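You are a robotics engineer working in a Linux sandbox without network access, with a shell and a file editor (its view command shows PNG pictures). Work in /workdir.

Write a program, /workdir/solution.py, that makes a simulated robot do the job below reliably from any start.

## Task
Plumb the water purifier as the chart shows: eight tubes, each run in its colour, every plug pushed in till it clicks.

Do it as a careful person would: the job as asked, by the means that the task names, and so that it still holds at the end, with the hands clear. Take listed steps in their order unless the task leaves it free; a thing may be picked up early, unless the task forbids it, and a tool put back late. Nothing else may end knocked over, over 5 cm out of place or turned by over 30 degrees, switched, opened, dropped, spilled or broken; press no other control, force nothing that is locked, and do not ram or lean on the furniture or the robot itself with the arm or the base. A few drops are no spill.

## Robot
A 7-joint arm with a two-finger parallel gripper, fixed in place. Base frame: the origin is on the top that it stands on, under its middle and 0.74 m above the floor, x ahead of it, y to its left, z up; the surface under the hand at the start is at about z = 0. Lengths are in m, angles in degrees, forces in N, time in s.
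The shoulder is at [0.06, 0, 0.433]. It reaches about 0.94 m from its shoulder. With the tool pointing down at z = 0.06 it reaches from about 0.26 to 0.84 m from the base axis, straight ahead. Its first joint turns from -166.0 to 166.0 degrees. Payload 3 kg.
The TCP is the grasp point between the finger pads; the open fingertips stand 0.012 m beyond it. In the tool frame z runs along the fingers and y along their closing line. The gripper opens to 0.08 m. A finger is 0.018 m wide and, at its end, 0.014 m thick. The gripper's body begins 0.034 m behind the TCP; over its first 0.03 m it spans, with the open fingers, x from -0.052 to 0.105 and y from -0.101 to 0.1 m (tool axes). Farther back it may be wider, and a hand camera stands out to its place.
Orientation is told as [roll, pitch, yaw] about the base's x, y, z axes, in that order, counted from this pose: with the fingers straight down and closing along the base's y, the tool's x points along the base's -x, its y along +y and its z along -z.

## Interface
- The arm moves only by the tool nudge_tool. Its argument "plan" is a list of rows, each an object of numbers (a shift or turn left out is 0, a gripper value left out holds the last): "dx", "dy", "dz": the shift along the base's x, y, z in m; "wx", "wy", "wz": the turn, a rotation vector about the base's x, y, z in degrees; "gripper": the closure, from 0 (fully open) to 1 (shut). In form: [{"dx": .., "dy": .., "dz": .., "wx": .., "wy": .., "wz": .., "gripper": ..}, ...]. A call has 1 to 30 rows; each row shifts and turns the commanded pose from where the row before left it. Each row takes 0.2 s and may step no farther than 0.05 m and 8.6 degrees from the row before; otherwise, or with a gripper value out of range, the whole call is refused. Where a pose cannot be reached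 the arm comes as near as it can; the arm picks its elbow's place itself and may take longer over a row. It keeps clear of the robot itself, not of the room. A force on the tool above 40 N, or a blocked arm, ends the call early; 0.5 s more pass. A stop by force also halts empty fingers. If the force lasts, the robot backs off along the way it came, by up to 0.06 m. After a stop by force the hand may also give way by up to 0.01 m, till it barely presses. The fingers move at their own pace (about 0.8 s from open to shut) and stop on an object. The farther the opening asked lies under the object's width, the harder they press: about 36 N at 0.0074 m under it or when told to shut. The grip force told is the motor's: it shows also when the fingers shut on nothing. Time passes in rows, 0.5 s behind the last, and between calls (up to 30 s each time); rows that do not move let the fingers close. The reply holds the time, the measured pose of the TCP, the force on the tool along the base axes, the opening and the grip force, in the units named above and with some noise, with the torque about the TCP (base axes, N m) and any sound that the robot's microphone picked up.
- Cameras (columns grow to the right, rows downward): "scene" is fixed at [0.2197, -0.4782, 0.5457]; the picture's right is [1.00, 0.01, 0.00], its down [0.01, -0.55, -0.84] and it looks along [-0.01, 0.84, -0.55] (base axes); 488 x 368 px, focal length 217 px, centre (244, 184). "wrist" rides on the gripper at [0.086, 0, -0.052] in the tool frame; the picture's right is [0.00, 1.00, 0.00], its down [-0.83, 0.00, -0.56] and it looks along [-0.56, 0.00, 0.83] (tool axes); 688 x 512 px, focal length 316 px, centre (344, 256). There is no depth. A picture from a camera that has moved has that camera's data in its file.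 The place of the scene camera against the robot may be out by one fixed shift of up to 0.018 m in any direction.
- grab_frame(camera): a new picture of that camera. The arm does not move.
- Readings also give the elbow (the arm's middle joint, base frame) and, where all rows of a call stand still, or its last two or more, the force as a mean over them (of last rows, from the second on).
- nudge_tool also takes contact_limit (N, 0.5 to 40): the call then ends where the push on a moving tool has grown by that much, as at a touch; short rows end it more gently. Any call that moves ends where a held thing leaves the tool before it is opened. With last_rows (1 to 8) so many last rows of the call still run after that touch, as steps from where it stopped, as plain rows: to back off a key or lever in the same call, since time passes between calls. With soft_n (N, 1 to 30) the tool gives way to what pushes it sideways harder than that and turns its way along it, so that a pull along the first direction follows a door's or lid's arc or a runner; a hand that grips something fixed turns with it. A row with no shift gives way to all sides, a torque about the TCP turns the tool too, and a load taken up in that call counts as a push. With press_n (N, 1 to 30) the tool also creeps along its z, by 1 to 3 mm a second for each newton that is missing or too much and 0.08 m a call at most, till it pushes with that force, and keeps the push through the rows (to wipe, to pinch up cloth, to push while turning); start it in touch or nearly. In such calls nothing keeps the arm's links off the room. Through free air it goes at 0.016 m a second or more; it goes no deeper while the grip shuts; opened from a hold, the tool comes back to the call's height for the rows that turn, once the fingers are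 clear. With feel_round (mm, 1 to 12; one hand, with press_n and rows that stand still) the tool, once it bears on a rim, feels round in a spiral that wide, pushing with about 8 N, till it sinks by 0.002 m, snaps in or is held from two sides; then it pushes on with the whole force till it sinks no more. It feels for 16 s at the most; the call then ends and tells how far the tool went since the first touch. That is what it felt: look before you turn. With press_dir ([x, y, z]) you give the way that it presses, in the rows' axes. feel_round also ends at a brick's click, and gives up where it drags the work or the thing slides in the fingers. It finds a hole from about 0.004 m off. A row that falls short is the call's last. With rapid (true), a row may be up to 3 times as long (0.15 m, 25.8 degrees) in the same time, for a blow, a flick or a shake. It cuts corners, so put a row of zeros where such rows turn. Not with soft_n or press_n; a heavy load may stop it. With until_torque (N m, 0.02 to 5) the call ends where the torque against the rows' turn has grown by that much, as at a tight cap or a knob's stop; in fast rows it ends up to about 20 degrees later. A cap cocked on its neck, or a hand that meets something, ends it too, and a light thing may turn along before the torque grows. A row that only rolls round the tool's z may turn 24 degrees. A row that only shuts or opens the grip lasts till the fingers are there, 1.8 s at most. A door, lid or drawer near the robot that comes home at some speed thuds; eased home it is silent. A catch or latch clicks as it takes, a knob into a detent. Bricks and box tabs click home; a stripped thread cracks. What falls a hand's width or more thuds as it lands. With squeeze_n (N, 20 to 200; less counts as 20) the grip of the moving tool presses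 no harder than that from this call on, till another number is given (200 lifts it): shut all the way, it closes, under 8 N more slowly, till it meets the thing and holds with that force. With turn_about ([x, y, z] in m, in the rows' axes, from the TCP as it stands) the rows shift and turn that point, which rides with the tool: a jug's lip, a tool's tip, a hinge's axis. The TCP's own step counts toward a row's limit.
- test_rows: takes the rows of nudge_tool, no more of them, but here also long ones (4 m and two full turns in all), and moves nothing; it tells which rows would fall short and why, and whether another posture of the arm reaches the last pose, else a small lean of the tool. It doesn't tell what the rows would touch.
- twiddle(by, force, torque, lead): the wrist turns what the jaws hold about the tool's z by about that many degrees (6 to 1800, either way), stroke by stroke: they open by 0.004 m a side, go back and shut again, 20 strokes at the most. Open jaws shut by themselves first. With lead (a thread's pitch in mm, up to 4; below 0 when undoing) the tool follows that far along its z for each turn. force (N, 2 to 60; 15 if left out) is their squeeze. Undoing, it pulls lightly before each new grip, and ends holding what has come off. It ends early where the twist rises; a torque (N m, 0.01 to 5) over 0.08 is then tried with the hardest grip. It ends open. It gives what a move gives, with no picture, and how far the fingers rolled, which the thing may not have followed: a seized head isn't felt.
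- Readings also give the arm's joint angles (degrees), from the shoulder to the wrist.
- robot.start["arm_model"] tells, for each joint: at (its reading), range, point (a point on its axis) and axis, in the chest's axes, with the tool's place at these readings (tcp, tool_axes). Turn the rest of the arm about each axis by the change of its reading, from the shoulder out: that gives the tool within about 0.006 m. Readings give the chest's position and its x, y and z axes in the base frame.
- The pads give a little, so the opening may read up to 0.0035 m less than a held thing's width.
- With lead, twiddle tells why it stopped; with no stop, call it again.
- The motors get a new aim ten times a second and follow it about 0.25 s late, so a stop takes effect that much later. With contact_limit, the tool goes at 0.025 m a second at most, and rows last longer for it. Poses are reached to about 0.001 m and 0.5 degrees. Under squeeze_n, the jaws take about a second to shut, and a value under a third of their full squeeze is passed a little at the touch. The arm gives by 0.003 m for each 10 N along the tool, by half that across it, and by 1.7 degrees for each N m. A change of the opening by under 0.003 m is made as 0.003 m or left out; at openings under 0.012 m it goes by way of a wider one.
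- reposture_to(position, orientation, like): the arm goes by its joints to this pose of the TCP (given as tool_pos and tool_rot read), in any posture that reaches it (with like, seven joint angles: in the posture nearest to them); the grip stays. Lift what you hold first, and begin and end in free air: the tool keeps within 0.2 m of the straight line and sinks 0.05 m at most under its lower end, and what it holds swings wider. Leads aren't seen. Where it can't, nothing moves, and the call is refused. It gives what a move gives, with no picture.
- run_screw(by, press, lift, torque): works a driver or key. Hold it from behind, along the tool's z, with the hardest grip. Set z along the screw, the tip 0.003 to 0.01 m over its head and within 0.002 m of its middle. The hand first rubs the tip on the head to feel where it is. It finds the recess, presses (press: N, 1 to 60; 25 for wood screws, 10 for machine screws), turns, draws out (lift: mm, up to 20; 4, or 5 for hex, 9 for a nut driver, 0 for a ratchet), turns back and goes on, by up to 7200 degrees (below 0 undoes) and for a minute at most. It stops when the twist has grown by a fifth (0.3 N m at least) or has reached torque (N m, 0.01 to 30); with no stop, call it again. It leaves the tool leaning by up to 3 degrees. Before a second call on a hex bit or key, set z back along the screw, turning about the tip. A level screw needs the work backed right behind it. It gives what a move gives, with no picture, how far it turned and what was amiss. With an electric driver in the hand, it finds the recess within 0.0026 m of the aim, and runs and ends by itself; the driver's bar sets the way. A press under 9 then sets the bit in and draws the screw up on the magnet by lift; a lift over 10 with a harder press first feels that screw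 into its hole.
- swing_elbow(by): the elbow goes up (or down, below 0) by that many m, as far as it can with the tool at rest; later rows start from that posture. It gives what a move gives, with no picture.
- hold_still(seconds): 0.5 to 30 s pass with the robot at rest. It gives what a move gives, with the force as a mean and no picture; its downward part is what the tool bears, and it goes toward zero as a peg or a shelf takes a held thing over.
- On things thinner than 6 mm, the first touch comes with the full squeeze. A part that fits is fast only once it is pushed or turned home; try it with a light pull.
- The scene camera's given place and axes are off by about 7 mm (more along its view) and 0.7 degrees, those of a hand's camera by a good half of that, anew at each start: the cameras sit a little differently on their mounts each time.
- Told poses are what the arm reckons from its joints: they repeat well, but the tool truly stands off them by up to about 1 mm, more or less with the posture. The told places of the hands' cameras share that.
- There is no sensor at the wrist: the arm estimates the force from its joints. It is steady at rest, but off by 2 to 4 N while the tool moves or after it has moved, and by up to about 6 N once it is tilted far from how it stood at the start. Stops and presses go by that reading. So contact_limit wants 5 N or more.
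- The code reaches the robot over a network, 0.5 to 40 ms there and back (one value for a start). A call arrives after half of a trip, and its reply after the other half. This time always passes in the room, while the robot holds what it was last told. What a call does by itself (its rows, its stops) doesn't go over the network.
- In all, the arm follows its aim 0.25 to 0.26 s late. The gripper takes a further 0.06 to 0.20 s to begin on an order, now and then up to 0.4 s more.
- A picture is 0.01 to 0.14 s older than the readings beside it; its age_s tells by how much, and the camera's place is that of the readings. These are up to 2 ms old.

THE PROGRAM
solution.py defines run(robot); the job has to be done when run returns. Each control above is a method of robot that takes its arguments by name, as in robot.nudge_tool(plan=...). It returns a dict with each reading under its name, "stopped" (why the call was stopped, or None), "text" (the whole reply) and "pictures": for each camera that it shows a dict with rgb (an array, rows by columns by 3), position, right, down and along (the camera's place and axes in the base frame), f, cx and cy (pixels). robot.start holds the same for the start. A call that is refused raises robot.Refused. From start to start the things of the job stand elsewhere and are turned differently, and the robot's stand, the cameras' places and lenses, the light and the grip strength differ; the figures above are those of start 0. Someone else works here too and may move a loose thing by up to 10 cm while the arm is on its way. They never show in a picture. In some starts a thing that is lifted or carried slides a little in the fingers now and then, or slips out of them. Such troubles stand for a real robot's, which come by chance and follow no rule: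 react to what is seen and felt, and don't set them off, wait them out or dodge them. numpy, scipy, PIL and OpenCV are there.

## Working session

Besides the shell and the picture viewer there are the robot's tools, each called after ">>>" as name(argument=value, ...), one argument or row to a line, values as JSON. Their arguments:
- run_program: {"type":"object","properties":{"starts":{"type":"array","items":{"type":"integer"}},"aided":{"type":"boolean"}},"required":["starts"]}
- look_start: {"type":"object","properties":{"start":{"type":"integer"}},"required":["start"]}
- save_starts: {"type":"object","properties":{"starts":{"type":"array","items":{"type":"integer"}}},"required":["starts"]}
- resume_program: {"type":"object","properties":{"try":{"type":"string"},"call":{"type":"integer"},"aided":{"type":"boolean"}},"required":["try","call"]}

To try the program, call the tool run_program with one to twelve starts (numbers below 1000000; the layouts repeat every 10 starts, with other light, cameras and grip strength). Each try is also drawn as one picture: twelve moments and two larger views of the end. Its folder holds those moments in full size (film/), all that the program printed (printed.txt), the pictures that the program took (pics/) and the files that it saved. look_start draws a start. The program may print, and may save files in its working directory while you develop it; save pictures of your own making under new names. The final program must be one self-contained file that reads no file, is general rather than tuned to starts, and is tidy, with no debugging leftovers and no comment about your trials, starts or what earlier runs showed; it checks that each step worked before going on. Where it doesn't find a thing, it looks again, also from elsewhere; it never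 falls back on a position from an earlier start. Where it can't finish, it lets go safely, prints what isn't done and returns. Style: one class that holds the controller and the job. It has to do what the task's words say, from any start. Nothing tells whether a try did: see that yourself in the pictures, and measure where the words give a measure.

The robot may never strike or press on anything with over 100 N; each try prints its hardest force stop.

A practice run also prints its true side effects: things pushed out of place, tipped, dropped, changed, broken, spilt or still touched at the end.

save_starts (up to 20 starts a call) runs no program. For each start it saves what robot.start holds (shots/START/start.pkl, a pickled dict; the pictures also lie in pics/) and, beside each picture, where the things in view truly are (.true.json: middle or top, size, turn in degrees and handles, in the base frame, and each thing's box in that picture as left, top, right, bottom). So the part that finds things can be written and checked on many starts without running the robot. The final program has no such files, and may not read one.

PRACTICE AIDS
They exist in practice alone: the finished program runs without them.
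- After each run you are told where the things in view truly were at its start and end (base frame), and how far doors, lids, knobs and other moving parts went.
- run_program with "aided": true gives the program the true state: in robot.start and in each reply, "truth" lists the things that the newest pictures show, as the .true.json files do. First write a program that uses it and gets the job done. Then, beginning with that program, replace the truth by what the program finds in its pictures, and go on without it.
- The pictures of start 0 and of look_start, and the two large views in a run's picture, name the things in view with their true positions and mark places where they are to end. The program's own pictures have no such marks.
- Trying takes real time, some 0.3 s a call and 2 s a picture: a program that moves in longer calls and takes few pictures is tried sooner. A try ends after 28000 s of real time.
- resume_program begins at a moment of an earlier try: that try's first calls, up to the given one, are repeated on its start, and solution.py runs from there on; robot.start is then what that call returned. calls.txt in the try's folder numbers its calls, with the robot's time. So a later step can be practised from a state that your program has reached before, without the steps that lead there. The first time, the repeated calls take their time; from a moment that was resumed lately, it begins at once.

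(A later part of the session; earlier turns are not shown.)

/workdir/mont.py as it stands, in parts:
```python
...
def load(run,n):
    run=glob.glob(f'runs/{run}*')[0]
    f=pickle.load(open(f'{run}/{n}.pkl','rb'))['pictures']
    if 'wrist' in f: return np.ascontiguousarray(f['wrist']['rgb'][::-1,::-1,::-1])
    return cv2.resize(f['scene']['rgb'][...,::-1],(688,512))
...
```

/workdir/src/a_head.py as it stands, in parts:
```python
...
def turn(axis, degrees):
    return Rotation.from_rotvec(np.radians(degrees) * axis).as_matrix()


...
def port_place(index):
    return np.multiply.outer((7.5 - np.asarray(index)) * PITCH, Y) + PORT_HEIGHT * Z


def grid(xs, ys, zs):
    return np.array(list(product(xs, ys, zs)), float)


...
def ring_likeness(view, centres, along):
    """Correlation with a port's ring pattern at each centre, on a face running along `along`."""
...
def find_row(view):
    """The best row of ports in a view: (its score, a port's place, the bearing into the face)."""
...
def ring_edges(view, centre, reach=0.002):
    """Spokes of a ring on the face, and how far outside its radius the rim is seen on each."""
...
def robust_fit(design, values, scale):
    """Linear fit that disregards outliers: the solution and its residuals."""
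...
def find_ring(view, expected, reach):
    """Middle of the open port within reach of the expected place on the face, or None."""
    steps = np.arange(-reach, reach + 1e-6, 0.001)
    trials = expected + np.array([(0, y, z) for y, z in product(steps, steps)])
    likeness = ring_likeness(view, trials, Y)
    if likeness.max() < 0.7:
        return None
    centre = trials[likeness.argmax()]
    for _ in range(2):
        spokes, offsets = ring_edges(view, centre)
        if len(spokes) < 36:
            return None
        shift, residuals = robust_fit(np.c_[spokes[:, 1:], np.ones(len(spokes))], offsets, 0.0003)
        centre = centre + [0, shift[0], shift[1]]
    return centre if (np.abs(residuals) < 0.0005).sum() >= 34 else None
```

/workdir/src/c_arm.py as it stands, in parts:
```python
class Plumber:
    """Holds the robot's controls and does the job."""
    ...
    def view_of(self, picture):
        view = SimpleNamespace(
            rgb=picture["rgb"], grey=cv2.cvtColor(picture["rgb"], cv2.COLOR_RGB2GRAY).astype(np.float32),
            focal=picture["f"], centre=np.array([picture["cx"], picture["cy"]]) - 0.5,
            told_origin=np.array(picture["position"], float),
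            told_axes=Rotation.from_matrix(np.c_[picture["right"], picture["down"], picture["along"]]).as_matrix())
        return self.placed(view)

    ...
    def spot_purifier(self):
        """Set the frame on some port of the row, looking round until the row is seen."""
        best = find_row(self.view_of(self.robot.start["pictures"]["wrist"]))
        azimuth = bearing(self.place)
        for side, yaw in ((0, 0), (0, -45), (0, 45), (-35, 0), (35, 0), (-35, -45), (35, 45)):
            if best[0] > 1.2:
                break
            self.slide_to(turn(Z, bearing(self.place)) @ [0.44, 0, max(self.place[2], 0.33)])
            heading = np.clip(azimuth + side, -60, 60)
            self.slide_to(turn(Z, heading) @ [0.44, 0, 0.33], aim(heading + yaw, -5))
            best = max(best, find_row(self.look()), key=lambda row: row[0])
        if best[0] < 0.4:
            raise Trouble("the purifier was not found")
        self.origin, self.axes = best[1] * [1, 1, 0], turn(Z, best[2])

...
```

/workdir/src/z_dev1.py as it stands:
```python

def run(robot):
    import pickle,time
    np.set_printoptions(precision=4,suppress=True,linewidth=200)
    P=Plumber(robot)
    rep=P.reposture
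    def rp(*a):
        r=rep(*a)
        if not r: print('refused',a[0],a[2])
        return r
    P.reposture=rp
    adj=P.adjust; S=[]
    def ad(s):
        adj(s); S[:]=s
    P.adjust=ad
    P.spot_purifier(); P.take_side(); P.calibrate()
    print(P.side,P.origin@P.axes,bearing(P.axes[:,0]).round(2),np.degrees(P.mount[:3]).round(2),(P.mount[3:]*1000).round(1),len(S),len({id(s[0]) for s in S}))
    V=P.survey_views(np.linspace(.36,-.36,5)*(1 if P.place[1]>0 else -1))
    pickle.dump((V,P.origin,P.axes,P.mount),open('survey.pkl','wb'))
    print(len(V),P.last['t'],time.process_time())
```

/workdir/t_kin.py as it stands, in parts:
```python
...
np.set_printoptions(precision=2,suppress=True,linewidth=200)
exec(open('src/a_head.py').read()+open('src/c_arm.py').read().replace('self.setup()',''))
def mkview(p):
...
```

>>> run_program(
  starts=[12,15,16],
)

```text
start 12: the program ran to its end; ended at 39 s after 38 calls; force stops 0; side effects: none; picture: runs/015_start12/film.png
truly, at the start (base frame, m): red tube middle [0.59, 0.333, 0.004]; stem plug middle [0.657, 0.23, 0.008], turned -159.0 degrees; stem plug middle [0.612, 0.213, 0.008], turned -158.0 degrees; yellow tube middle [0.568, 0.471, 0.004]; stem plug middle [0.652, 0.386, 0.014], turned -145.0 degrees; stem plug middle [0.639, 0.373, 0.008], turned -135.0 degrees; yellow tube middle [0.463, 0.295, 0.006]; stem plug middle [0.571, 0.251, 0.011], turned 75.0 degrees; stem plug middle [0.557, 0.222, 0.008], turned 47.0 degrees; yellow tube middle [0.324, 0.2, 0.004]; stem plug middle [0.397, 0.102, 0.008], turned -155.0 degrees; stem plug middle [0.354, 0.081, 0.008], turned -155.0 degrees; black tube middle [0.449, 0.2, 0.004]; stem plug middle [0.526, 0.104, 0.008], turned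 -154.0 degrees; stem plug middle [0.483, 0.082, 0.008], turned -151.0 degrees; blue tube middle [0.663, 0.428, 0.004]
truly, at the end (base frame, m): red tube middle [0.59, 0.333, 0.004]; stem plug middle [0.657, 0.23, 0.008], turned -159.0 degrees; stem plug middle [0.612, 0.213, 0.008], turned -158.0 degrees; yellow tube middle [0.568, 0.471, 0.004]; stem plug middle [0.652, 0.386, 0.014], turned -145.0 degrees; stem plug middle [0.639, 0.373, 0.008], turned -135.0 degrees; yellow tube middle [0.463, 0.295, 0.006]; stem plug middle [0.571, 0.251, 0.011], turned 75.0 degrees; yellow tube middle [0.324, 0.2, 0.004]; stem plug middle [0.397, 0.102, 0.008], turned -155.0 degrees; stem plug middle [0.354, 0.081, 0.008], turned -155.0 degrees; black tube middle [0.449, 0.2, 0.004]; stem plug middle [0.483, 0.082, 0.008], turned -151.0 degrees; blue tube middle [0.663, 0.428, 0.004]; stem plug middle [0.733, 0.327, 0.008], turned -157.0 degrees; stem plug middle [0.688, 0.308, 0.008], turned -157.0 degrees
1 [ 0.3487  0.4607 -0.0014] -45.02 [ 0.07 -0.2   0.07] [-0.9  3.2  4.6] 60 7
4 38.6 1.408848339

start 15: the program crashed; ended at 36 s after 34 calls; force stops 0; side effects: none; picture: runs/015_start15/film.png
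truly, at the start (base frame, m): red tube middle [0.257, -0.044, 0.004]; stem plug middle [0.356, 0.027, 0.008], turned -66.0 degrees; stem plug middle [0.369, -0.002, 0.008], turned -57.0 degrees; yellow tube middle [0.205, 0.084, 0.004]; stem plug middle [0.248, 0.199, 0.008], turned -32.0 degrees; stem plug middle [0.289, 0.173, 0.008], turned -32.0 degrees; yellow tube middle [0.345, -0.022, 0.005]; stem plug middle [0.455, 0.033, 0.007], turned -75.0 degrees; stem plug middle [0.467, -0.014, 0.007], turned -74.0 degrees; yellow tube middle [0.445, -0.241, 0.004]; stem plug middle [0.533, -0.155, 0.008], turned -57.0 degrees; stem plug middle [0.559, -0.196, 0.008], turned -57.0 degrees; black tube middle [0.503, -0.178, 0.01]; stem plug middle [0.53, -0.06, 0.008], turned -29.0 degrees; stem plug middle [0.572, -0.083, 0.008], turned -28.0 degrees; blue tube middle [0.307, 0.004, 0.012]
truly, at the end (base frame, m): red tube middle [0.257, -0.044, 0.004]; stem plug middle [0.356, 0.027, 0.008], turned -66.0 degrees; stem plug middle [0.369, -0.002, 0.008], turned -57.0 degrees; yellow tube middle [0.205, 0.084, 0.004]; stem plug middle [0.248, 0.199, 0.008], turned -32.0 degrees; stem plug middle [0.289, 0.173, 0.008], turned -32.0 degrees; yellow tube middle [0.345, -0.022, 0.005]; stem plug middle [0.455, 0.033, 0.007], turned -75.0 degrees; stem plug middle [0.467, -0.014, 0.007], turned -74.0 degrees; yellow tube middle [0.445, -0.241, 0.004]; stem plug middle [0.533, -0.155, 0.008], turned -57.0 degrees; stem plug middle [0.559, -0.196, 0.008], turned -57.0 degrees; black tube middle [0.503, -0.178, 0.01]; stem plug middle [0.53, -0.06, 0.008], turned -29.0 degrees; stem plug middle [0.572, -0.083, 0.008], turned -28.0 degrees; blue tube middle [0.307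, 0.004, 0.012]
Traceback (most recent call last):
  File "solution.py", line 517, in run
    P.spot_purifier(); P.take_side(); P.calibrate()
                                      ~~~~~~~~~~~^^
  File "solution.py", line 468, in calibrate
    raise Trouble("the row of ports was not seen from end to end")
<run_path>.Trouble: the row of ports was not seen from end to end

start 16: the program ran to its end; ended at 41 s after 40 calls; force stops 0; side effects: none; picture: runs/015_start16/film.png
truly, at the start (base frame, m): red tube middle [0.483, 0.146, 0.005]; stem plug middle [0.596, 0.091, 0.007], turned -125.0 degrees; stem plug middle [0.563, 0.061, 0.007], turned -123.0 degrees; yellow tube middle [0.623, 0.329, 0.004]; stem plug middle [0.712, 0.245, 0.008], turned -144.0 degrees; stem plug middle [0.673, 0.217, 0.008], turned -144.0 degrees; yellow tube middle [0.352, 0.036, 0.006]; stem plug middle [0.465, 0.023, 0.012], turned 93.0 degrees; stem plug middle [0.466, -0.001, 0.01], turned 63.0 degrees; yellow tube middle [0.38, -0.145, 0.083]; stem plug middle [0.326, -0.069, 0.014], turned 40.0 degrees; stem plug middle [0.306, -0.083, 0.015], turned 63.0 degrees; black tube middle [0.297, -0.033, 0.007]; stem plug middle [0.414, -0.052, 0.008], turned 87.0 degrees; stem plug middle [0.404, -0.083, 0.01], turned 58.0 degrees; blue tube middle [0.456, 0.233, 0.004]
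truly, at the end (base frame, m): yellow tube middle [0.623, 0.329, 0.004]; yellow tube middle [0.352, 0.036, 0.006]; yellow tube middle [0.38, -0.145, 0.083]; stem plug middle [0.326, -0.069, 0.014], turned 40.0 degrees; stem plug middle [0.306, -0.083, 0.015], turned 63.0 degrees; black tube middle [0.297, -0.033, 0.007]; stem plug middle [0.414, -0.052, 0.008], turned 87.0 degrees; stem plug middle [0.404, -0.083, 0.01], turned 58.0 degrees; blue tube middle [0.456, 0.233, 0.004]; blue tube middle [0.106, -0.182, 0.004]; stem plug middle [0.215, -0.238, 0.008], turned -129.0 degrees; stem plug middle [0.185, -0.275, 0.008], turned -128.0 degrees; blue tube middle [0.235, -0.041, 0.006]; stem plug middle [0.262, -0.158, 0.007], turned -177.0 degrees; stem plug middle [0.24, -0.162, 0.007], turned -168.0 degrees
1 [ 0.4     0.3104 -0.0004] -45.02 [-0.24  0.04  0.19] [-0.4 -1.2 -4.3] 54 7
5 40.9 1.386892598
```

```bash
cd /workdir && cat > pm.py <<'E'
import sys,glob,cv2,numpy as np
# montage of a try's own pictures: pm.py RUNDIRGLOB cols scale idx...
d=glob.glob('runs/'+sys.argv[1])[0]; cols=int(sys.argv[2]); sc=float(sys.argv[3])
fs=sorted(glob.glob(d+'/pics/*_wrist.png'),key=lambda f:int(f.split('/')[-1].split('_')[0]))
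sel=[]
for a in sys.argv[4:]:
    if ':' in a: sel+=fs[slice(*[int(x) if x else None for x in a.split(':')])]
    elif a[0]=='c': sel+=[f for f in fs if int(f.split('/')[-1].split('_')[0])==int(a[1:])]
    else: sel.append(fs[int(a)])
ims=[]
for f in sel:
    im=np.ascontiguousarray(cv2.imread(f)[::-1,::-1]); im=cv2.resize(im,None,fx=sc,fy=sc,interpolation=cv2.INTER_AREA if sc<1 else cv2.INTER_CUBIC)
    cv2.putText(im,f.split('/')[-1].split('_')[0],(4,16),0,0.6,(255,0,255),2); ims.append(im)
while len(ims)%cols: ims.append(ims[0]*0)
cv2.imwrite('v/a.png',np.vstack([np.hstack(ims[i:i+cols]) for i in range(0,len(ims),cols)]))
print(len(fs))
E
python3 pm.py '015_start15' 4 0.5 0:; cp v/a.png v/b.png; python3 pm.py '015_start16' 3 1 -5:; cat runs/015_start15/calls.txt | cut -c1-150 | tail -22
```

```text
10
13
13 13.9 s nudge_tool
14 15.2 s reposture_to
15 16.4 s reposture_to
16 17.8 s reposture_to
17 19.4 s reposture_to
18 21.2 s reposture_to
19 22.8 s reposture_to
20 23.9 s reposture_to
21 23.9 s grab_frame
22 25.2 s reposture_to
23 26.3 s reposture_to
24 26.3 s grab_frame
25 28.1 s reposture_to
26 29.2 s reposture_to
27 29.2 s grab_frame
28 31.0 s reposture_to
29 32.0 s reposture_to
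30 32.0 s grab_frame
31 33.4 s reposture_to
32 34.6 s reposture_to
33 35.5 s reposture_to
34 35.5 s grab_frame
```

View /workdir/v/b.png

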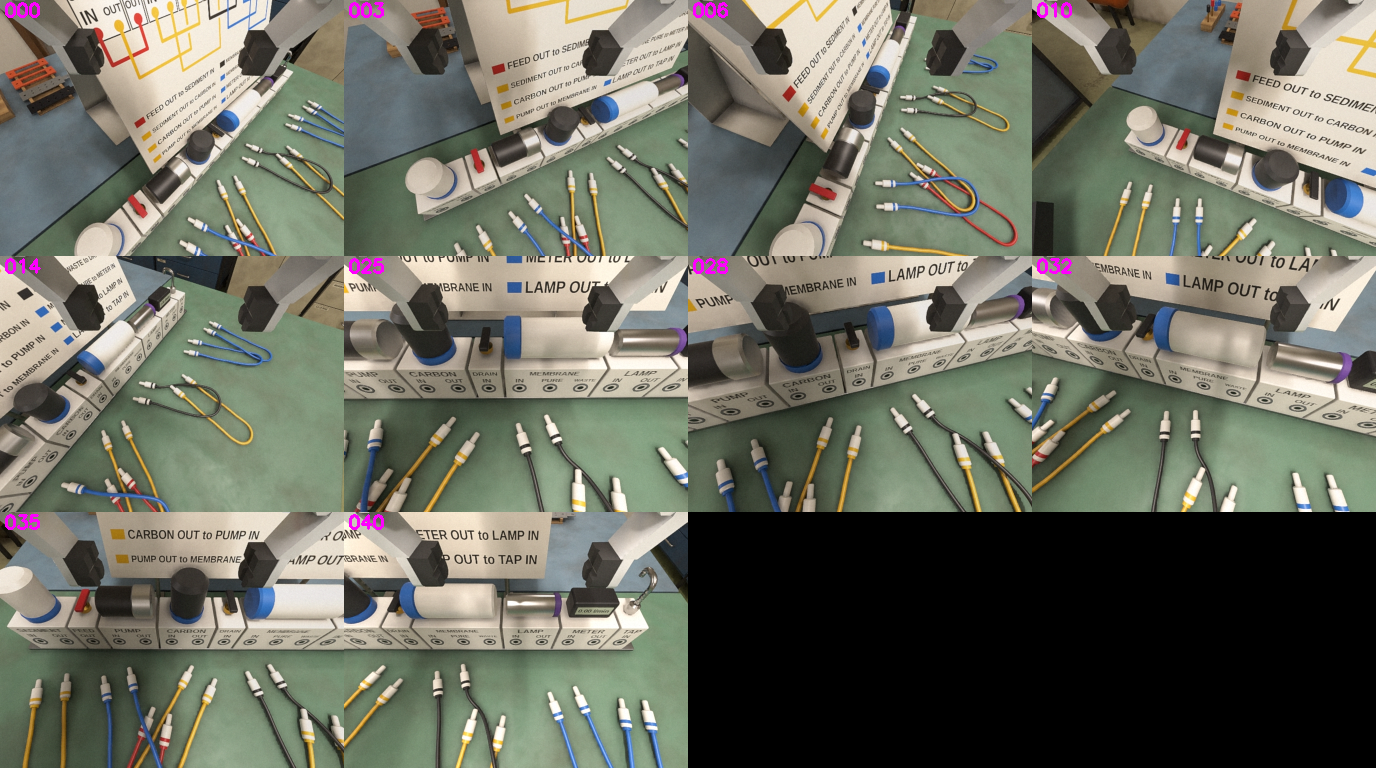

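View /workdir/v/a.png

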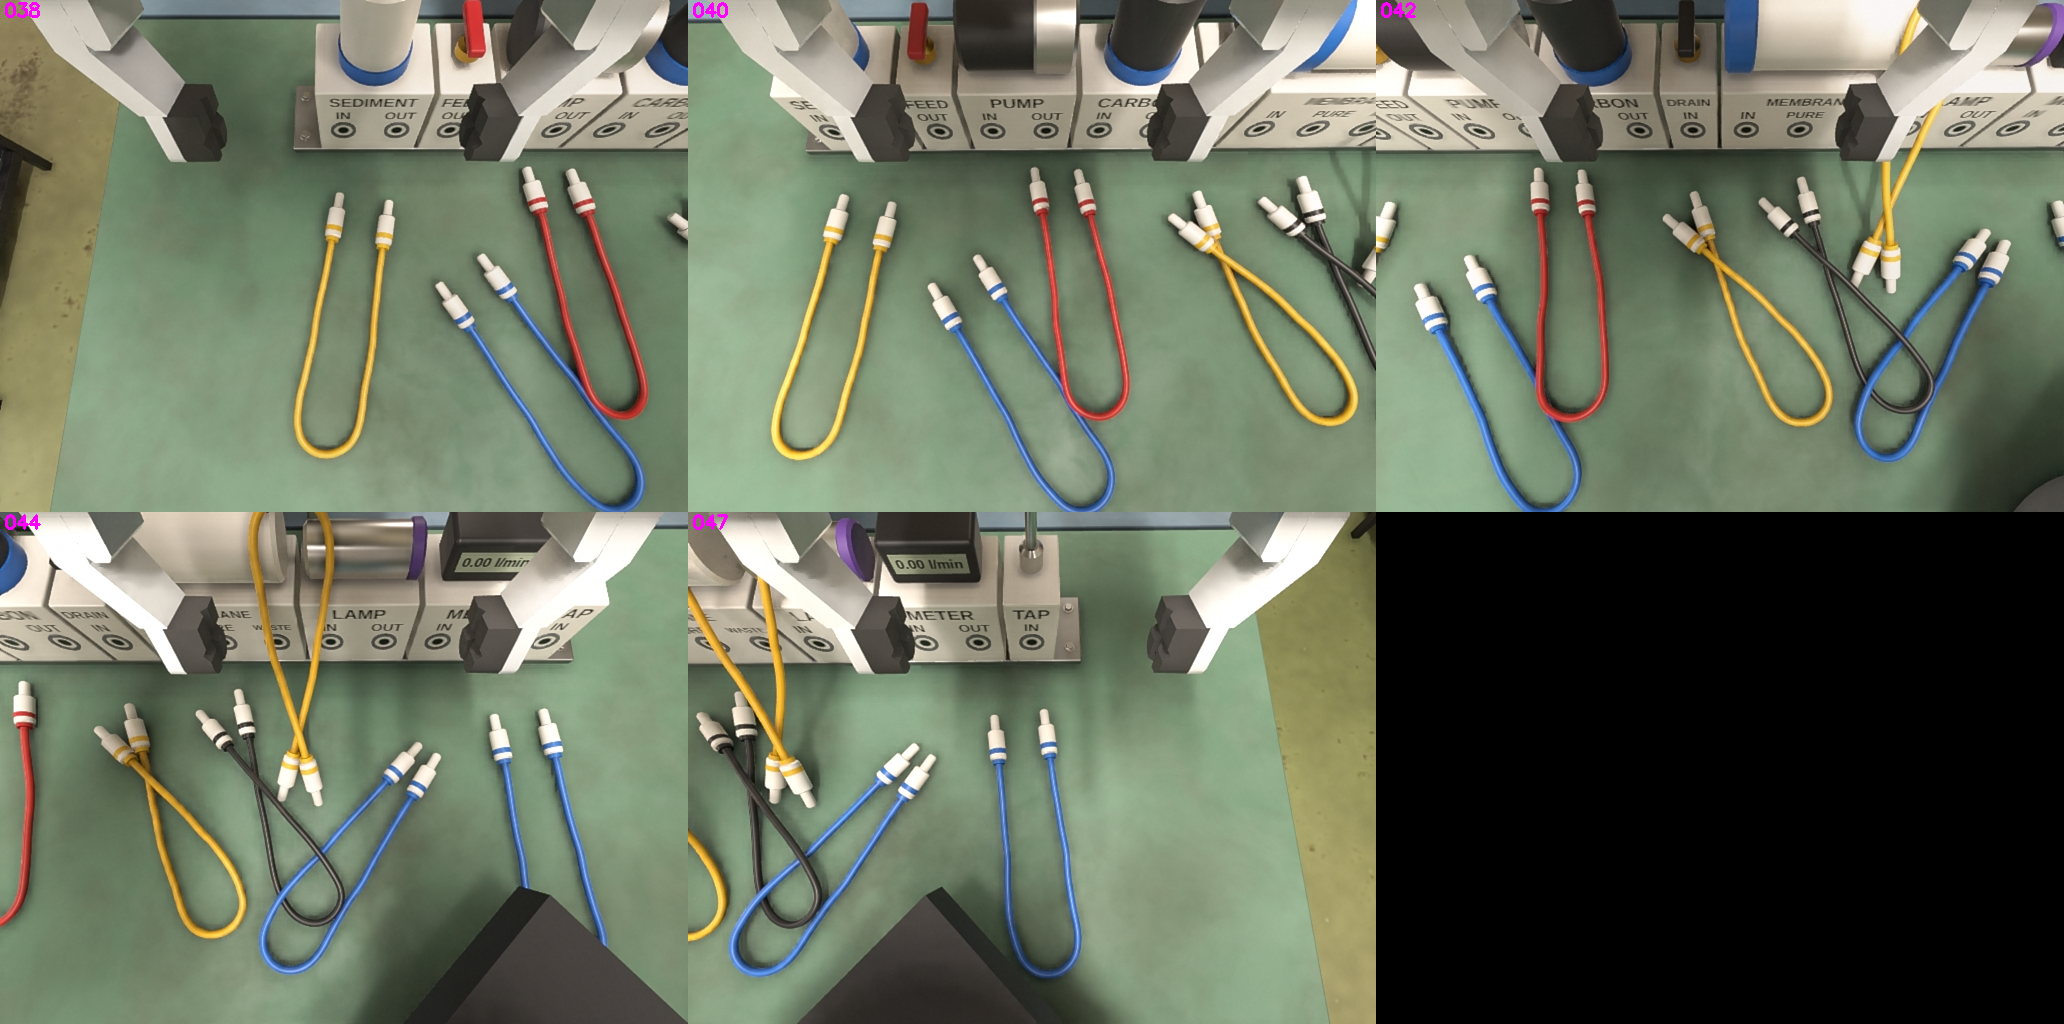

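```bash
cd /workdir && cat > dv.py <<'E'
import sys,pickle,glob,json,numpy as np,time,os
np.set_printoptions(precision=3,suppress=True,linewidth=220)
for f in sorted(glob.glob('/workdir/src/[a-m]_*.py')): exec(compile(open(f).read(),f,'exec')) if os.path.basename(f)<'c' else None
exec(compile(''.join(open(f).read() for f in sorted(glob.glob('/workdir/src/[c-m]_*.py'))),'cls','exec'))
def pic(run,n):
    d=glob.glob('/workdir/runs/'+run)[0]; p=json.load(open(f'{d}/pics/{n:03d}_wrist.json')); p['rgb']=cv2.imread(f'{d}/pics/{n:03d}_wrist.png')[...,::-1].copy(); return p
def mk(i=0): return Plumber(SimpleNamespace(start=pickle.load(open(f'/workdir/shots/{i}/start.pkl','rb'))))
E
cat > t1.py <<'E'
from dv import *
P=mk(5); b=find_row(P.view_of(pic('015_start15',25))); print(b)
P.origin,P.axes=b[1]*[1,1,0],turn(Z,b[2])
for n in (25,28,32,35,40):
    v=P.view_of(pic('015_start15',n)); o=[]
    for k in range(-9,9):
        e=port_place(k+7.5); st=np.arange(-.012,.0121,.001); T=e+grid([0],st,st); L=ring_likeness(v,T,Y)
        if L.max()>.5:
            c=T[L.argmax()]; sp,of=ring_edges(v,c); s,r=robust_fit(np.c_[sp[:,1:],np.ones(len(sp))],of,.0003)
            o.append(f'{k}:{L.max():.2f}/{len(sp)}/{(abs(r)<.0005).sum()}/{s[2]*1000:.1f}')
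    print(n,*o)
E
python3 t1.py
```

```text
(np.float64(2.1355489382137223), array([ 0.605, -0.048,  0.04 ]), 44.48049724977107)
25 -6:0.96/47/32/0.6 -5:0.98/48/33/0.5 -4:0.97/48/41/0.3 -3:0.98/48/40/0.3 -2:0.98/48/37/0.4 -1:0.97/48/41/0.1 0:0.97/48/45/0.2 1:0.98/48/38/0.2 2:0.97/48/39/0.2 3:0.98/48/40/0.3 4:0.98/47/34/0.4
28 -6:0.97/44/38/0.4 -5:0.97/48/40/0.4 -4:0.97/48/41/0.3 -3:0.97/48/43/0.4 -2:0.97/48/38/0.1 -1:0.98/48/38/0.1 0:0.98/48/37/0.2 1:0.97/48/36/0.2 2:0.97/48/39/-0.1 3:0.96/46/34/0.0 4:0.94/43/24/0.3
32 -6:0.90/38/21/0.6 -5:0.93/40/28/0.2 -4:0.93/44/25/0.4 -3:0.95/47/35/0.4 -2:0.96/48/36/0.4 -1:0.97/48/33/0.3 0:0.98/48/39/0.3 1:0.97/48/38/0.2 2:0.97/48/42/0.3 3:0.98/48/35/0.2 4:0.98/48/35/0.3 5:0.52/12/8/-1.4
35 -9:0.94/45/28/0.6 -8:0.94/45/28/0.6 -7:0.95/48/36/0.4 -6:0.96/48/40/0.1 -5:0.96/48/40/0.1 -4:0.96/48/38/0.2 -3:0.97/48/33/0.1 -2:0.97/48/41/0.2 -1:0.96/47/41/0.1 0:0.97/47/37/0.2 1:0.96/47/29/0.1 2:0.95/47/26/0.4
40 -4:0.94/39/27/0.1 -3:0.95/46/26/0.3 -2:0.97/48/29/0.4 -1:0.97/48/33/0.1 0:0.97/48/35/0.3 1:0.97/48/39/0.1 2:0.97/48/39/-0.0 3:0.97/48/42/-0.1 4:0.97/48/38/-0.1 5:0.97/48/32/0.0 6:0.96/48/34/0.0 7:0.53/0/0/0.0
```

```bash
cd /workdir/src && python3 - <<'E'
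s=open('a_head.py').read()
a=s.index('    if likeness.max() < 0.7:\n        return None'); 
s=s[:a]+'''    if likeness.max() < 0.8:
        return None
    centre = trials[likeness.argmax()]
    for _ in range(2):
        spokes, offsets = ring_edges(view, centre)
        if len(spokes) < 36:
            return None
        shift, residuals = robust_fit(np.c_[spokes[:, 1:], np.ones(len(spokes))], offsets, 0.0004)
        centre = centre + [0, shift[0], shift[1]]
    return centre if np.median(np.abs(residuals)) < 0.0006 else None

'''
open('a_head.py','w').write(s)
s=open('c_arm.py').read()
s=s.replace("if best[0] > 1.2:","if best[0] > 0.8:")
open('c_arm.py','w').write(s)
E
cd .. && cat src/a_head.py src/c_arm.py src/z_dev1.py > solution.py
```

```text
(no output)
```

>>> run_program(
  starts=[20,21,23,24,25,27,28,29],
)

```text
start 20: the program ran to its end; ended at 54 s after 49 calls; force stops 0; side effects: none; picture: runs/016_start20/film.png
truly, at the start (base frame, m): red tube middle [0.541, 0.308, 0.004]; stem plug middle [0.6, 0.201, 0.008], turned -163.0 degrees; stem plug middle [0.554, 0.187, 0.008], turned -163.0 degrees; yellow tube middle [0.618, 0.4, 0.004]; stem plug middle [0.726, 0.342, 0.008], turned -129.0 degrees; stem plug middle [0.696, 0.305, 0.008], turned -129.0 degrees; yellow tube middle [0.499, 0.189, 0.004]; stem plug middle [0.581, 0.098, 0.008], turned -149.0 degrees; stem plug middle [0.54, 0.073, 0.008], turned -149.0 degrees; yellow tube middle [0.371, 0.117, 0.007]; stem plug middle [0.413, 0.004, 0.008], turned -171.0 degrees; stem plug middle [0.364, -0.007, 0.007], turned -173.0 degrees; black tube middle [0.392, 0.144, 0.005]; stem plug middle [0.486, 0.065, 0.007], turned -140.0 degrees; stem plug middle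 [0.457, 0.042, 0.008], turned -136.0 degrees; blue tube middle [0.688, 0.357, 0.012]
truly, at the end (base frame, m): red tube middle [0.541, 0.308, 0.004]; stem plug middle [0.6, 0.201, 0.008], turned -163.0 degrees; stem plug middle [0.554, 0.187, 0.008], turned -163.0 degrees; yellow tube middle [0.618, 0.4, 0.004]; stem plug middle [0.726, 0.342, 0.008], turned -129.0 degrees; stem plug middle [0.696, 0.305, 0.008], turned -129.0 degrees; yellow tube middle [0.499, 0.189, 0.004]; stem plug middle [0.581, 0.098, 0.008], turned -149.0 degrees; stem plug middle [0.54, 0.073, 0.008], turned -149.0 degrees; yellow tube middle [0.371, 0.117, 0.007]; stem plug middle [0.413, 0.004, 0.008], turned -171.0 degrees; stem plug middle [0.364, -0.007, 0.007], turned -173.0 degrees; black tube middle [0.392, 0.144, 0.005]; stem plug middle [0.486, 0.065, 0.007], turned -140.0 degrees; stem plug middle [0.457, 0.042, 0.008], turned -136.0 degrees; blue tube middle [0.688, 0.357, 0.012]
1 [ 0.3996  0.4105 -0.0004] -45.01 [ 0.15 -0.41  0.28] [1.4 4.  1.5] 52 5
5 54.1 1.854503029

start 21: the program crashed; ended at 5 s after 3 calls; force stops 0; side effects: none; picture: runs/016_start21/film.png
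truly, at the start (base frame, m): red tube middle [0.232, 0.42, 0.004]; stem plug middle [0.33, 0.487, 0.008], turned -67.0 degrees; stem plug middle [0.344, 0.466, 0.008], turned -59.0 degrees; yellow tube middle [0.199, 0.514, 0.011]; stem plug middle [0.221, 0.629, 0.008], turned 176.0 degrees; stem plug middle [0.263, 0.614, 0.016], turned 141.0 degrees; yellow tube middle [0.183, 0.346, 0.006]; stem plug middle [0.286, 0.405, 0.008], turned 124.0 degrees; stem plug middle [0.3, 0.324, 0.01], turned 76.0 degrees; yellow tube middle [0.133, 0.214, 0.004]; stem plug middle [0.248, 0.253, 0.008], turned -82.0 degrees; stem plug middle [0.255, 0.211, 0.008], turned -82.0 degrees; black tube middle [0.195, 0.268, 0.005]; stem plug middle [0.317, 0.289, 0.008], turned -96.0 degrees; stem plug middle [0.312, 0.241, 0.008], turned -95.0 degrees; blue tube middle [0.165, 0.589, 0.006]
truly, at the end (base frame, m): red tube middle [0.232, 0.42, 0.004]; stem plug middle [0.33, 0.487, 0.008], turned -67.0 degrees; stem plug middle [0.344, 0.466, 0.008], turned -59.0 degrees; yellow tube middle [0.199, 0.514, 0.011]; stem plug middle [0.221, 0.629, 0.008], turned 176.0 degrees; stem plug middle [0.263, 0.614, 0.016], turned 141.0 degrees; yellow tube middle [0.183, 0.346, 0.006]; stem plug middle [0.286, 0.405, 0.008], turned 124.0 degrees; stem plug middle [0.3, 0.324, 0.01], turned 76.0 degrees; yellow tube middle [0.133, 0.214, 0.004]; stem plug middle [0.248, 0.253, 0.008], turned -82.0 degrees; stem plug middle [0.255, 0.211, 0.008], turned -82.0 degrees; black tube middle [0.195, 0.268, 0.005]; stem plug middle [0.317, 0.289, 0.008], turned -96.0 degrees; stem plug middle [0.312, 0.241, 0.008], turned -95.0 degrees; blue tube middle [0.165, 0.589, 0.006]
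Traceback (most recent call last):
  File "solution.py", line 517, in run
    P.spot_purifier(); P.take_side(); P.calibrate()
                                      ~~~~~~~~~~~^^
  File "solution.py", line 461, in calibrate
    raise Trouble("the ports were not found")
<run_path>.Trouble: the ports were not found

start 23: the program crashed; ended at 7 s after 6 calls; force stops 0; side effects: none; picture: runs/016_start23/film.png
truly, at the start (base frame, m): red tube middle [0.419, 0.211, 0.004]; stem plug middle [0.527, 0.153, 0.008], turned -129.0 degrees; stem plug middle [0.497, 0.116, 0.008], turned -129.0 degrees; yellow tube middle [0.567, 0.271, 0.009]; stem plug middle [0.688, 0.269, 0.007], turned -97.0 degrees; stem plug middle [0.686, 0.254, 0.008], turned -90.0 degrees; yellow tube middle [0.409, 0.114, 0.004]; stem plug middle [0.507, 0.041, 0.008], turned -138.0 degrees; stem plug middle [0.472, 0.009, 0.008], turned -138.0 degrees; yellow tube middle [0.272, -0.01, 0.004]; stem plug middle [0.362, -0.094, 0.008], turned -144.0 degrees; stem plug middle [0.323, -0.122, 0.008], turned -144.0 degrees; black tube middle [0.339, 0.034, 0.004]; stem plug middle [0.446, -0.025, 0.008], turned -130.0 degrees; stem plug middle [0.415, -0.062, 0.008], turned -130.0 degrees; blue tube middle [0.557, 0.287, 0.009]
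truly, at the end (base frame, m): red tube middle [0.419, 0.211, 0.004]; stem plug middle [0.527, 0.153, 0.008], turned -129.0 degrees; stem plug middle [0.497, 0.116, 0.008], turned -129.0 degrees; yellow tube middle [0.567, 0.271, 0.009]; stem plug middle [0.688, 0.269, 0.007], turned -97.0 degrees; stem plug middle [0.686, 0.254, 0.008], turned -90.0 degrees; yellow tube middle [0.409, 0.114, 0.004]; stem plug middle [0.507, 0.041, 0.008], turned -138.0 degrees; stem plug middle [0.472, 0.009, 0.008], turned -138.0 degrees; yellow tube middle [0.272, -0.01, 0.004]; stem plug middle [0.362, -0.094, 0.008], turned -144.0 degrees; stem plug middle [0.323, -0.122, 0.008], turned -144.0 degrees; black tube middle [0.339, 0.034, 0.004]; stem plug middle [0.446, -0.025, 0.008], turned -130.0 degrees; stem plug middle [0.415, -0.062, 0.008], turned -130.0 degrees; blue tube middle [0.557, 0.287, 0.009]
Traceback (most recent call last):
  File "solution.py", line 517, in run
    P.spot_purifier(); P.take_side(); P.calibrate()
                                      ~~~~~~~~~~~^^
  File "solution.py", line 461, in calibrate
    raise Trouble("the ports were not found")
<run_path>.Trouble: the ports were not found

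start 24: the program ran to its end; ended at 50 s after 47 calls; force stops 0; side effects: none; picture: runs/016_start24/film.png
truly, at the start (base frame, m): red tube middle [0.52, 0.312, 0.005]; stem plug middle [0.591, 0.213, 0.008], turned -155.0 degrees; stem plug middle [0.557, 0.198, 0.014], turned -151.0 degrees; yellow tube middle [0.583, 0.403, 0.004]; stem plug middle [0.703, 0.377, 0.008], turned -113.0 degrees; stem plug middle [0.684, 0.333, 0.008], turned -113.0 degrees; yellow tube middle [0.442, 0.206, 0.006]; stem plug middle [0.511, 0.112, 0.008], turned -155.0 degrees; stem plug middle [0.501, 0.098, 0.007], turned -142.0 degrees; yellow tube middle [0.348, 0.173, 0.004]; stem plug middle [0.425, 0.078, 0.008], turned -152.0 degrees; stem plug middle [0.383, 0.055, 0.008], turned -152.0 degrees; black tube middle [0.425, 0.104, 0.005]; stem plug middle [0.526, 0.031, 0.008], turned -144.0 degrees; stem plug middle [0.487, 0.003, 0.008], turned -144.0 degrees; blue tube middle [0.514, 0.211, 0.006]
truly, at the end (base frame, m): yellow tube middle [0.348, 0.173, 0.004]; stem plug middle [0.425, 0.078, 0.008], turned -152.0 degrees; stem plug middle [0.383, 0.055, 0.008], turned -152.0 degrees; black tube middle [0.425, 0.104, 0.005]; stem plug middle [0.526, 0.031, 0.008], turned -144.0 degrees; stem plug middle [0.487, 0.003, 0.008], turned -144.0 degrees; blue tube middle [0.196, -0.133, 0.004]; stem plug middle [0.296, -0.203, 0.008], turned -137.0 degrees; stem plug middle [0.262, -0.236, 0.008], turned -137.0 degrees; blue tube middle [0.288, 0.076, 0.004]; stem plug middle [0.328, -0.041, 0.008], turned -173.0 degrees; stem plug middle [0.28, -0.047, 0.008], turned -173.0 degrees
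1 [ 0.3988  0.4099 -0.0006] -44.95 [ 0.35 -0.25 -0.1 ] [-1.8  1.1 -8.5] 53 5
5 49.8 1.94696771

start 25: the program ran to its end; ended at 43 s after 41 calls; force stops 0; side effects: none; picture: runs/016_start25/film.png
truly, at the start (base frame, m): red tube middle [0.257, -0.044, 0.004]; stem plug middle [0.356, 0.027, 0.008], turned -66.0 degrees; stem plug middle [0.369, -0.002, 0.008], turned -57.0 degrees; yellow tube middle [0.205, 0.084, 0.004]; stem plug middle [0.248, 0.199, 0.008], turned -32.0 degrees; yellow tube middle [0.345, -0.022, 0.005]; stem plug middle [0.455, 0.033, 0.007], turned -75.0 degrees; stem plug middle [0.467, -0.014, 0.007], turned -74.0 degrees; yellow tube middle [0.445, -0.241, 0.004]; stem plug middle [0.533, -0.155, 0.008], turned -57.0 degrees; stem plug middle [0.559, -0.196, 0.008], turned -57.0 degrees; black tube middle [0.503, -0.178, 0.01]; stem plug middle [0.53, -0.06, 0.008], turned -29.0 degrees; stem plug middle [0.572, -0.083, 0.008], turned -28.0 degrees; blue tube middle [0.307, 0.004, 0.012]; stem plug middle [0.336, 0.121, 0.008], turned -25.0 degrees
truly, at the end (base frame, m): red tube middle [0.257, -0.044, 0.004]; stem plug middle [0.356, 0.027, 0.008], turned -66.0 degrees; stem plug middle [0.369, -0.002, 0.008], turned -57.0 degrees; yellow tube middle [0.205, 0.084, 0.004]; stem plug middle [0.248, 0.199, 0.008], turned -32.0 degrees; stem plug middle [0.289, 0.173, 0.008], turned -32.0 degrees; yellow tube middle [0.345, -0.022, 0.005]; stem plug middle [0.455, 0.033, 0.007], turned -75.0 degrees; stem plug middle [0.467, -0.014, 0.007], turned -74.0 degrees; yellow tube middle [0.445, -0.241, 0.004]; stem plug middle [0.533, -0.155, 0.008], turned -57.0 degrees; black tube middle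 [0.503, -0.178, 0.01]; blue tube middle [0.307, 0.004, 0.012]; stem plug middle [0.336, 0.121, 0.008], turned -25.0 degrees; stem plug middle [0.379, 0.101, 0.008], turned -26.0 degrees; blue tube middle [0.639, -0.408, 0.006]
refused [-0.1     0.288   0.2434] [-100.6217   59.5048   98.8344  162.3197  -70.4455   68.5402   13.8937]
-1 [ 0.3994 -0.3901 -0.0006] 45.15 [ 0.09 -0.38  0.32] [-0.8 -0.6 -7.8] 69 7
refused [-0.11  0.36  0.21] [-60.9761  64.6179  90.1658 162.5862 -63.6435  79.5766  49.2715]
5 42.8 1.4977749

start 27: the program crashed; ended at 10 s after 8 calls; force stops 0; side effects: none; picture: runs/016_start27/film.png
truly, at the start (base frame, m): red tube middle [0.494, 0.268, 0.004]; stem plug middle [0.6, 0.204, 0.008], turned -132.0 degrees; stem plug middle [0.566, 0.17, 0.008], turned -132.0 degrees; yellow tube middle [0.675, 0.353, 0.004]; stem plug middle [0.792, 0.317, 0.008], turned -118.0 degrees; stem plug middle [0.769, 0.275, 0.008], turned -118.0 degrees; yellow tube middle [0.486, 0.155, 0.004]; stem plug middle [0.59, 0.09, 0.008], turned -133.0 degrees; stem plug middle [0.558, 0.055, 0.008], turned -133.0 degrees; yellow tube middle [0.304, 0.058, 0.006]; stem plug middle [0.391, -0.023, 0.008], turned -144.0 degrees; stem plug middle [0.372, -0.044, 0.008], turned -136.0 degrees; black tube middle [0.363, 0.093, 0.007]; stem plug middle [0.484, 0.067, 0.007], turned -112.0 degrees; stem plug middle [0.464, 0.029, 0.007], turned -110.0 degrees; blue tube middle [0.557, 0.324, 0.004]
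truly, at the end (base frame, m): red tube middle [0.494, 0.268, 0.004]; stem plug middle [0.6, 0.204, 0.008], turned -132.0 degrees; stem plug middle [0.566, 0.17, 0.008], turned -132.0 degrees; yellow tube middle [0.675, 0.353, 0.004]; stem plug middle [0.792, 0.317, 0.008], turned -118.0 degrees; stem plug middle [0.769, 0.275, 0.008], turned -118.0 degrees; yellow tube middle [0.486, 0.155, 0.004]; stem plug middle [0.59, 0.09, 0.008], turned -133.0 degrees; stem plug middle [0.558, 0.055, 0.008], turned -133.0 degrees; yellow tube middle [0.304, 0.058, 0.006]; stem plug middle [0.391, -0.023, 0.008], turned -144.0 degrees; stem plug middle [0.372, -0.044, 0.008], turned -136.0 degrees; black tube middle [0.363, 0.093, 0.007]; stem plug middle [0.484, 0.067, 0.007], turned -112.0 degrees; stem plug middle [0.464, 0.029, 0.007], turned -110.0 degrees; blue tube middle [0.557, 0.324, 0.004]
Traceback (most recent call last):
  File "solution.py", line 517, in run
    P.spot_purifier(); P.take_side(); P.calibrate()
                                      ~~~~~~~~~~~^^
  File "solution.py", line 461, in calibrate
    raise Trouble("the ports were not found")
<run_path>.Trouble: the ports were not found

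start 28: the program ran to its end; ended at 38 s after 35 calls; force stops 0; side effects: none; picture: runs/016_start28/film.png
truly, at the start (base frame, m): red tube middle [0.526, 0.355, 0.004]; stem plug middle [0.621, 0.276, 0.008], turned -140.0 degrees; stem plug middle [0.584, 0.248, 0.008], turned -141.0 degrees; yellow tube middle [0.538, 0.488, 0.004]; stem plug middle [0.65, 0.424, 0.008], turned -135.0 degrees; stem plug middle [0.57, 0.362, 0.008], turned -152.0 degrees; yellow tube middle [0.486, 0.262, 0.004]; stem plug middle [0.586, 0.191, 0.008], turned -137.0 degrees; stem plug middle [0.55, 0.158, 0.008], turned -137.0 degrees; yellow tube middle [0.347, 0.084, 0.004]; stem plug middle [0.445, 0.013, 0.008], turned -138.0 degrees; stem plug middle [0.413, -0.022, 0.008], turned -138.0 degrees; black tube middle [0.322, 0.174, 0.006]; stem plug middle [0.441, 0.147, 0.007], turned -115.0 degrees; stem plug middle [0.422, 0.102, 0.008], turned -115.0 degrees; blue tube middle [0.625, 0.434, 0.011]
truly, at the end (base frame, m): red tube middle [0.526, 0.355, 0.004]; stem plug middle [0.621, 0.276, 0.008], turned -140.0 degrees; stem plug middle [0.584, 0.248, 0.008], turned -141.0 degrees; yellow tube middle [0.538, 0.488, 0.004]; stem plug middle [0.65, 0.424, 0.008], turned -135.0 degrees; stem plug middle [0.57, 0.362, 0.008], turned -152.0 degrees; yellow tube middle [0.486, 0.262, 0.004]; stem plug middle [0.586, 0.191, 0.008], turned -137.0 degrees; stem plug middle [0.55, 0.158, 0.008], turned -137.0 degrees; yellow tube middle [0.347, 0.084, 0.004]; stem plug middle [0.445, 0.013, 0.008], turned -138.0 degrees; stem plug middle [0.413, -0.022, 0.008], turned -138.0 degrees; black tube middle [0.322, 0.174, 0.006]; stem plug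 middle [0.441, 0.147, 0.007], turned -115.0 degrees; stem plug middle [0.422, 0.102, 0.008], turned -115.0 degrees; blue tube middle [0.625, 0.434, 0.011]
1 [ 0.3496  0.4606 -0.0005] -45.02 [-0.44 -0.03 -0.01] [-1.6 -2.4  4.6] 69 7
4 37.7 1.538022289

start 29: the program crashed; ended at 21 s after 18 calls; force stops 0; side effects: none; picture: runs/016_start29/film.png
truly, at the start (base frame, m): red tube middle [0.227, 0.272, 0.004]; yellow tube middle [0.235, 0.516, 0.004]; yellow tube middle [0.218, 0.162, 0.004]; yellow tube middle [0.233, -0.023, 0.004]; stem plug middle [0.355, -0.019, 0.008], turned -100.0 degrees; stem plug middle [0.347, -0.066, 0.008], turned -100.0 degrees; black tube middle [0.23, 0.072, 0.004]; stem plug middle [0.352, 0.09, 0.008], turned -93.0 degrees; stem plug middle [0.349, 0.042, 0.008], turned -93.0 degrees; blue tube middle [0.229, 0.398, 0.004]; blue tube middle [0.132, -0.183, 0.004]; stem plug middle [0.254, -0.182, 0.008], turned -101.0 degrees; stem plug middle [0.245, -0.229, 0.008], turned -100.0 degrees; blue tube middle [0.218, -0.147, 0.004]; stem plug middle [0.317, -0.121, 0.008], turned -59.0 degrees; stem plug middle [0.341, -0.162, 0.008], turned -59.0 degrees
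truly, at the end (base frame, m): red tube middle [0.227, 0.272, 0.004]; stem plug middle [0.349, 0.267, 0.008], turned -104.0 degrees; stem plug middle [0.338, 0.22, 0.008], turned -104.0 degrees; yellow tube middle [0.235, 0.516, 0.004]; stem plug middle [0.357, 0.526, 0.008], turned -97.0 degrees; stem plug middle [0.352, 0.478, 0.008], turned -97.0 degrees; yellow tube middle [0.218, 0.162, 0.004]; stem plug middle [0.339, 0.18, 0.008], turned -93.0 degrees; yellow tube middle [0.233, -0.023, 0.004]; stem plug middle [0.355, -0.019, 0.008], turned -100.0 degrees; stem plug middle [0.347, -0.066, 0.008], turned -100.0 degrees; black tube middle [0.23, 0.072, 0.004]; stem plug middle [0.352, 0.09, 0.008], turned -93.0 degrees; stem plug middle [0.349, 0.042, 0.008], turned -93.0 degrees; blue tube middle [0.229, 0.398, 0.004]; stem plug middle [0.349, 0.427, 0.008], turned -88.0 degrees
Traceback (most recent call last):
  File "solution.py", line 517, in run
    P.spot_purifier(); P.take_side(); P.calibrate()
                                      ~~~~~~~~~~~^^
  File "solution.py", line 461, in calibrate
    raise Trouble("the ports were not found")
<run_path>.Trouble: the ports were not found
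```

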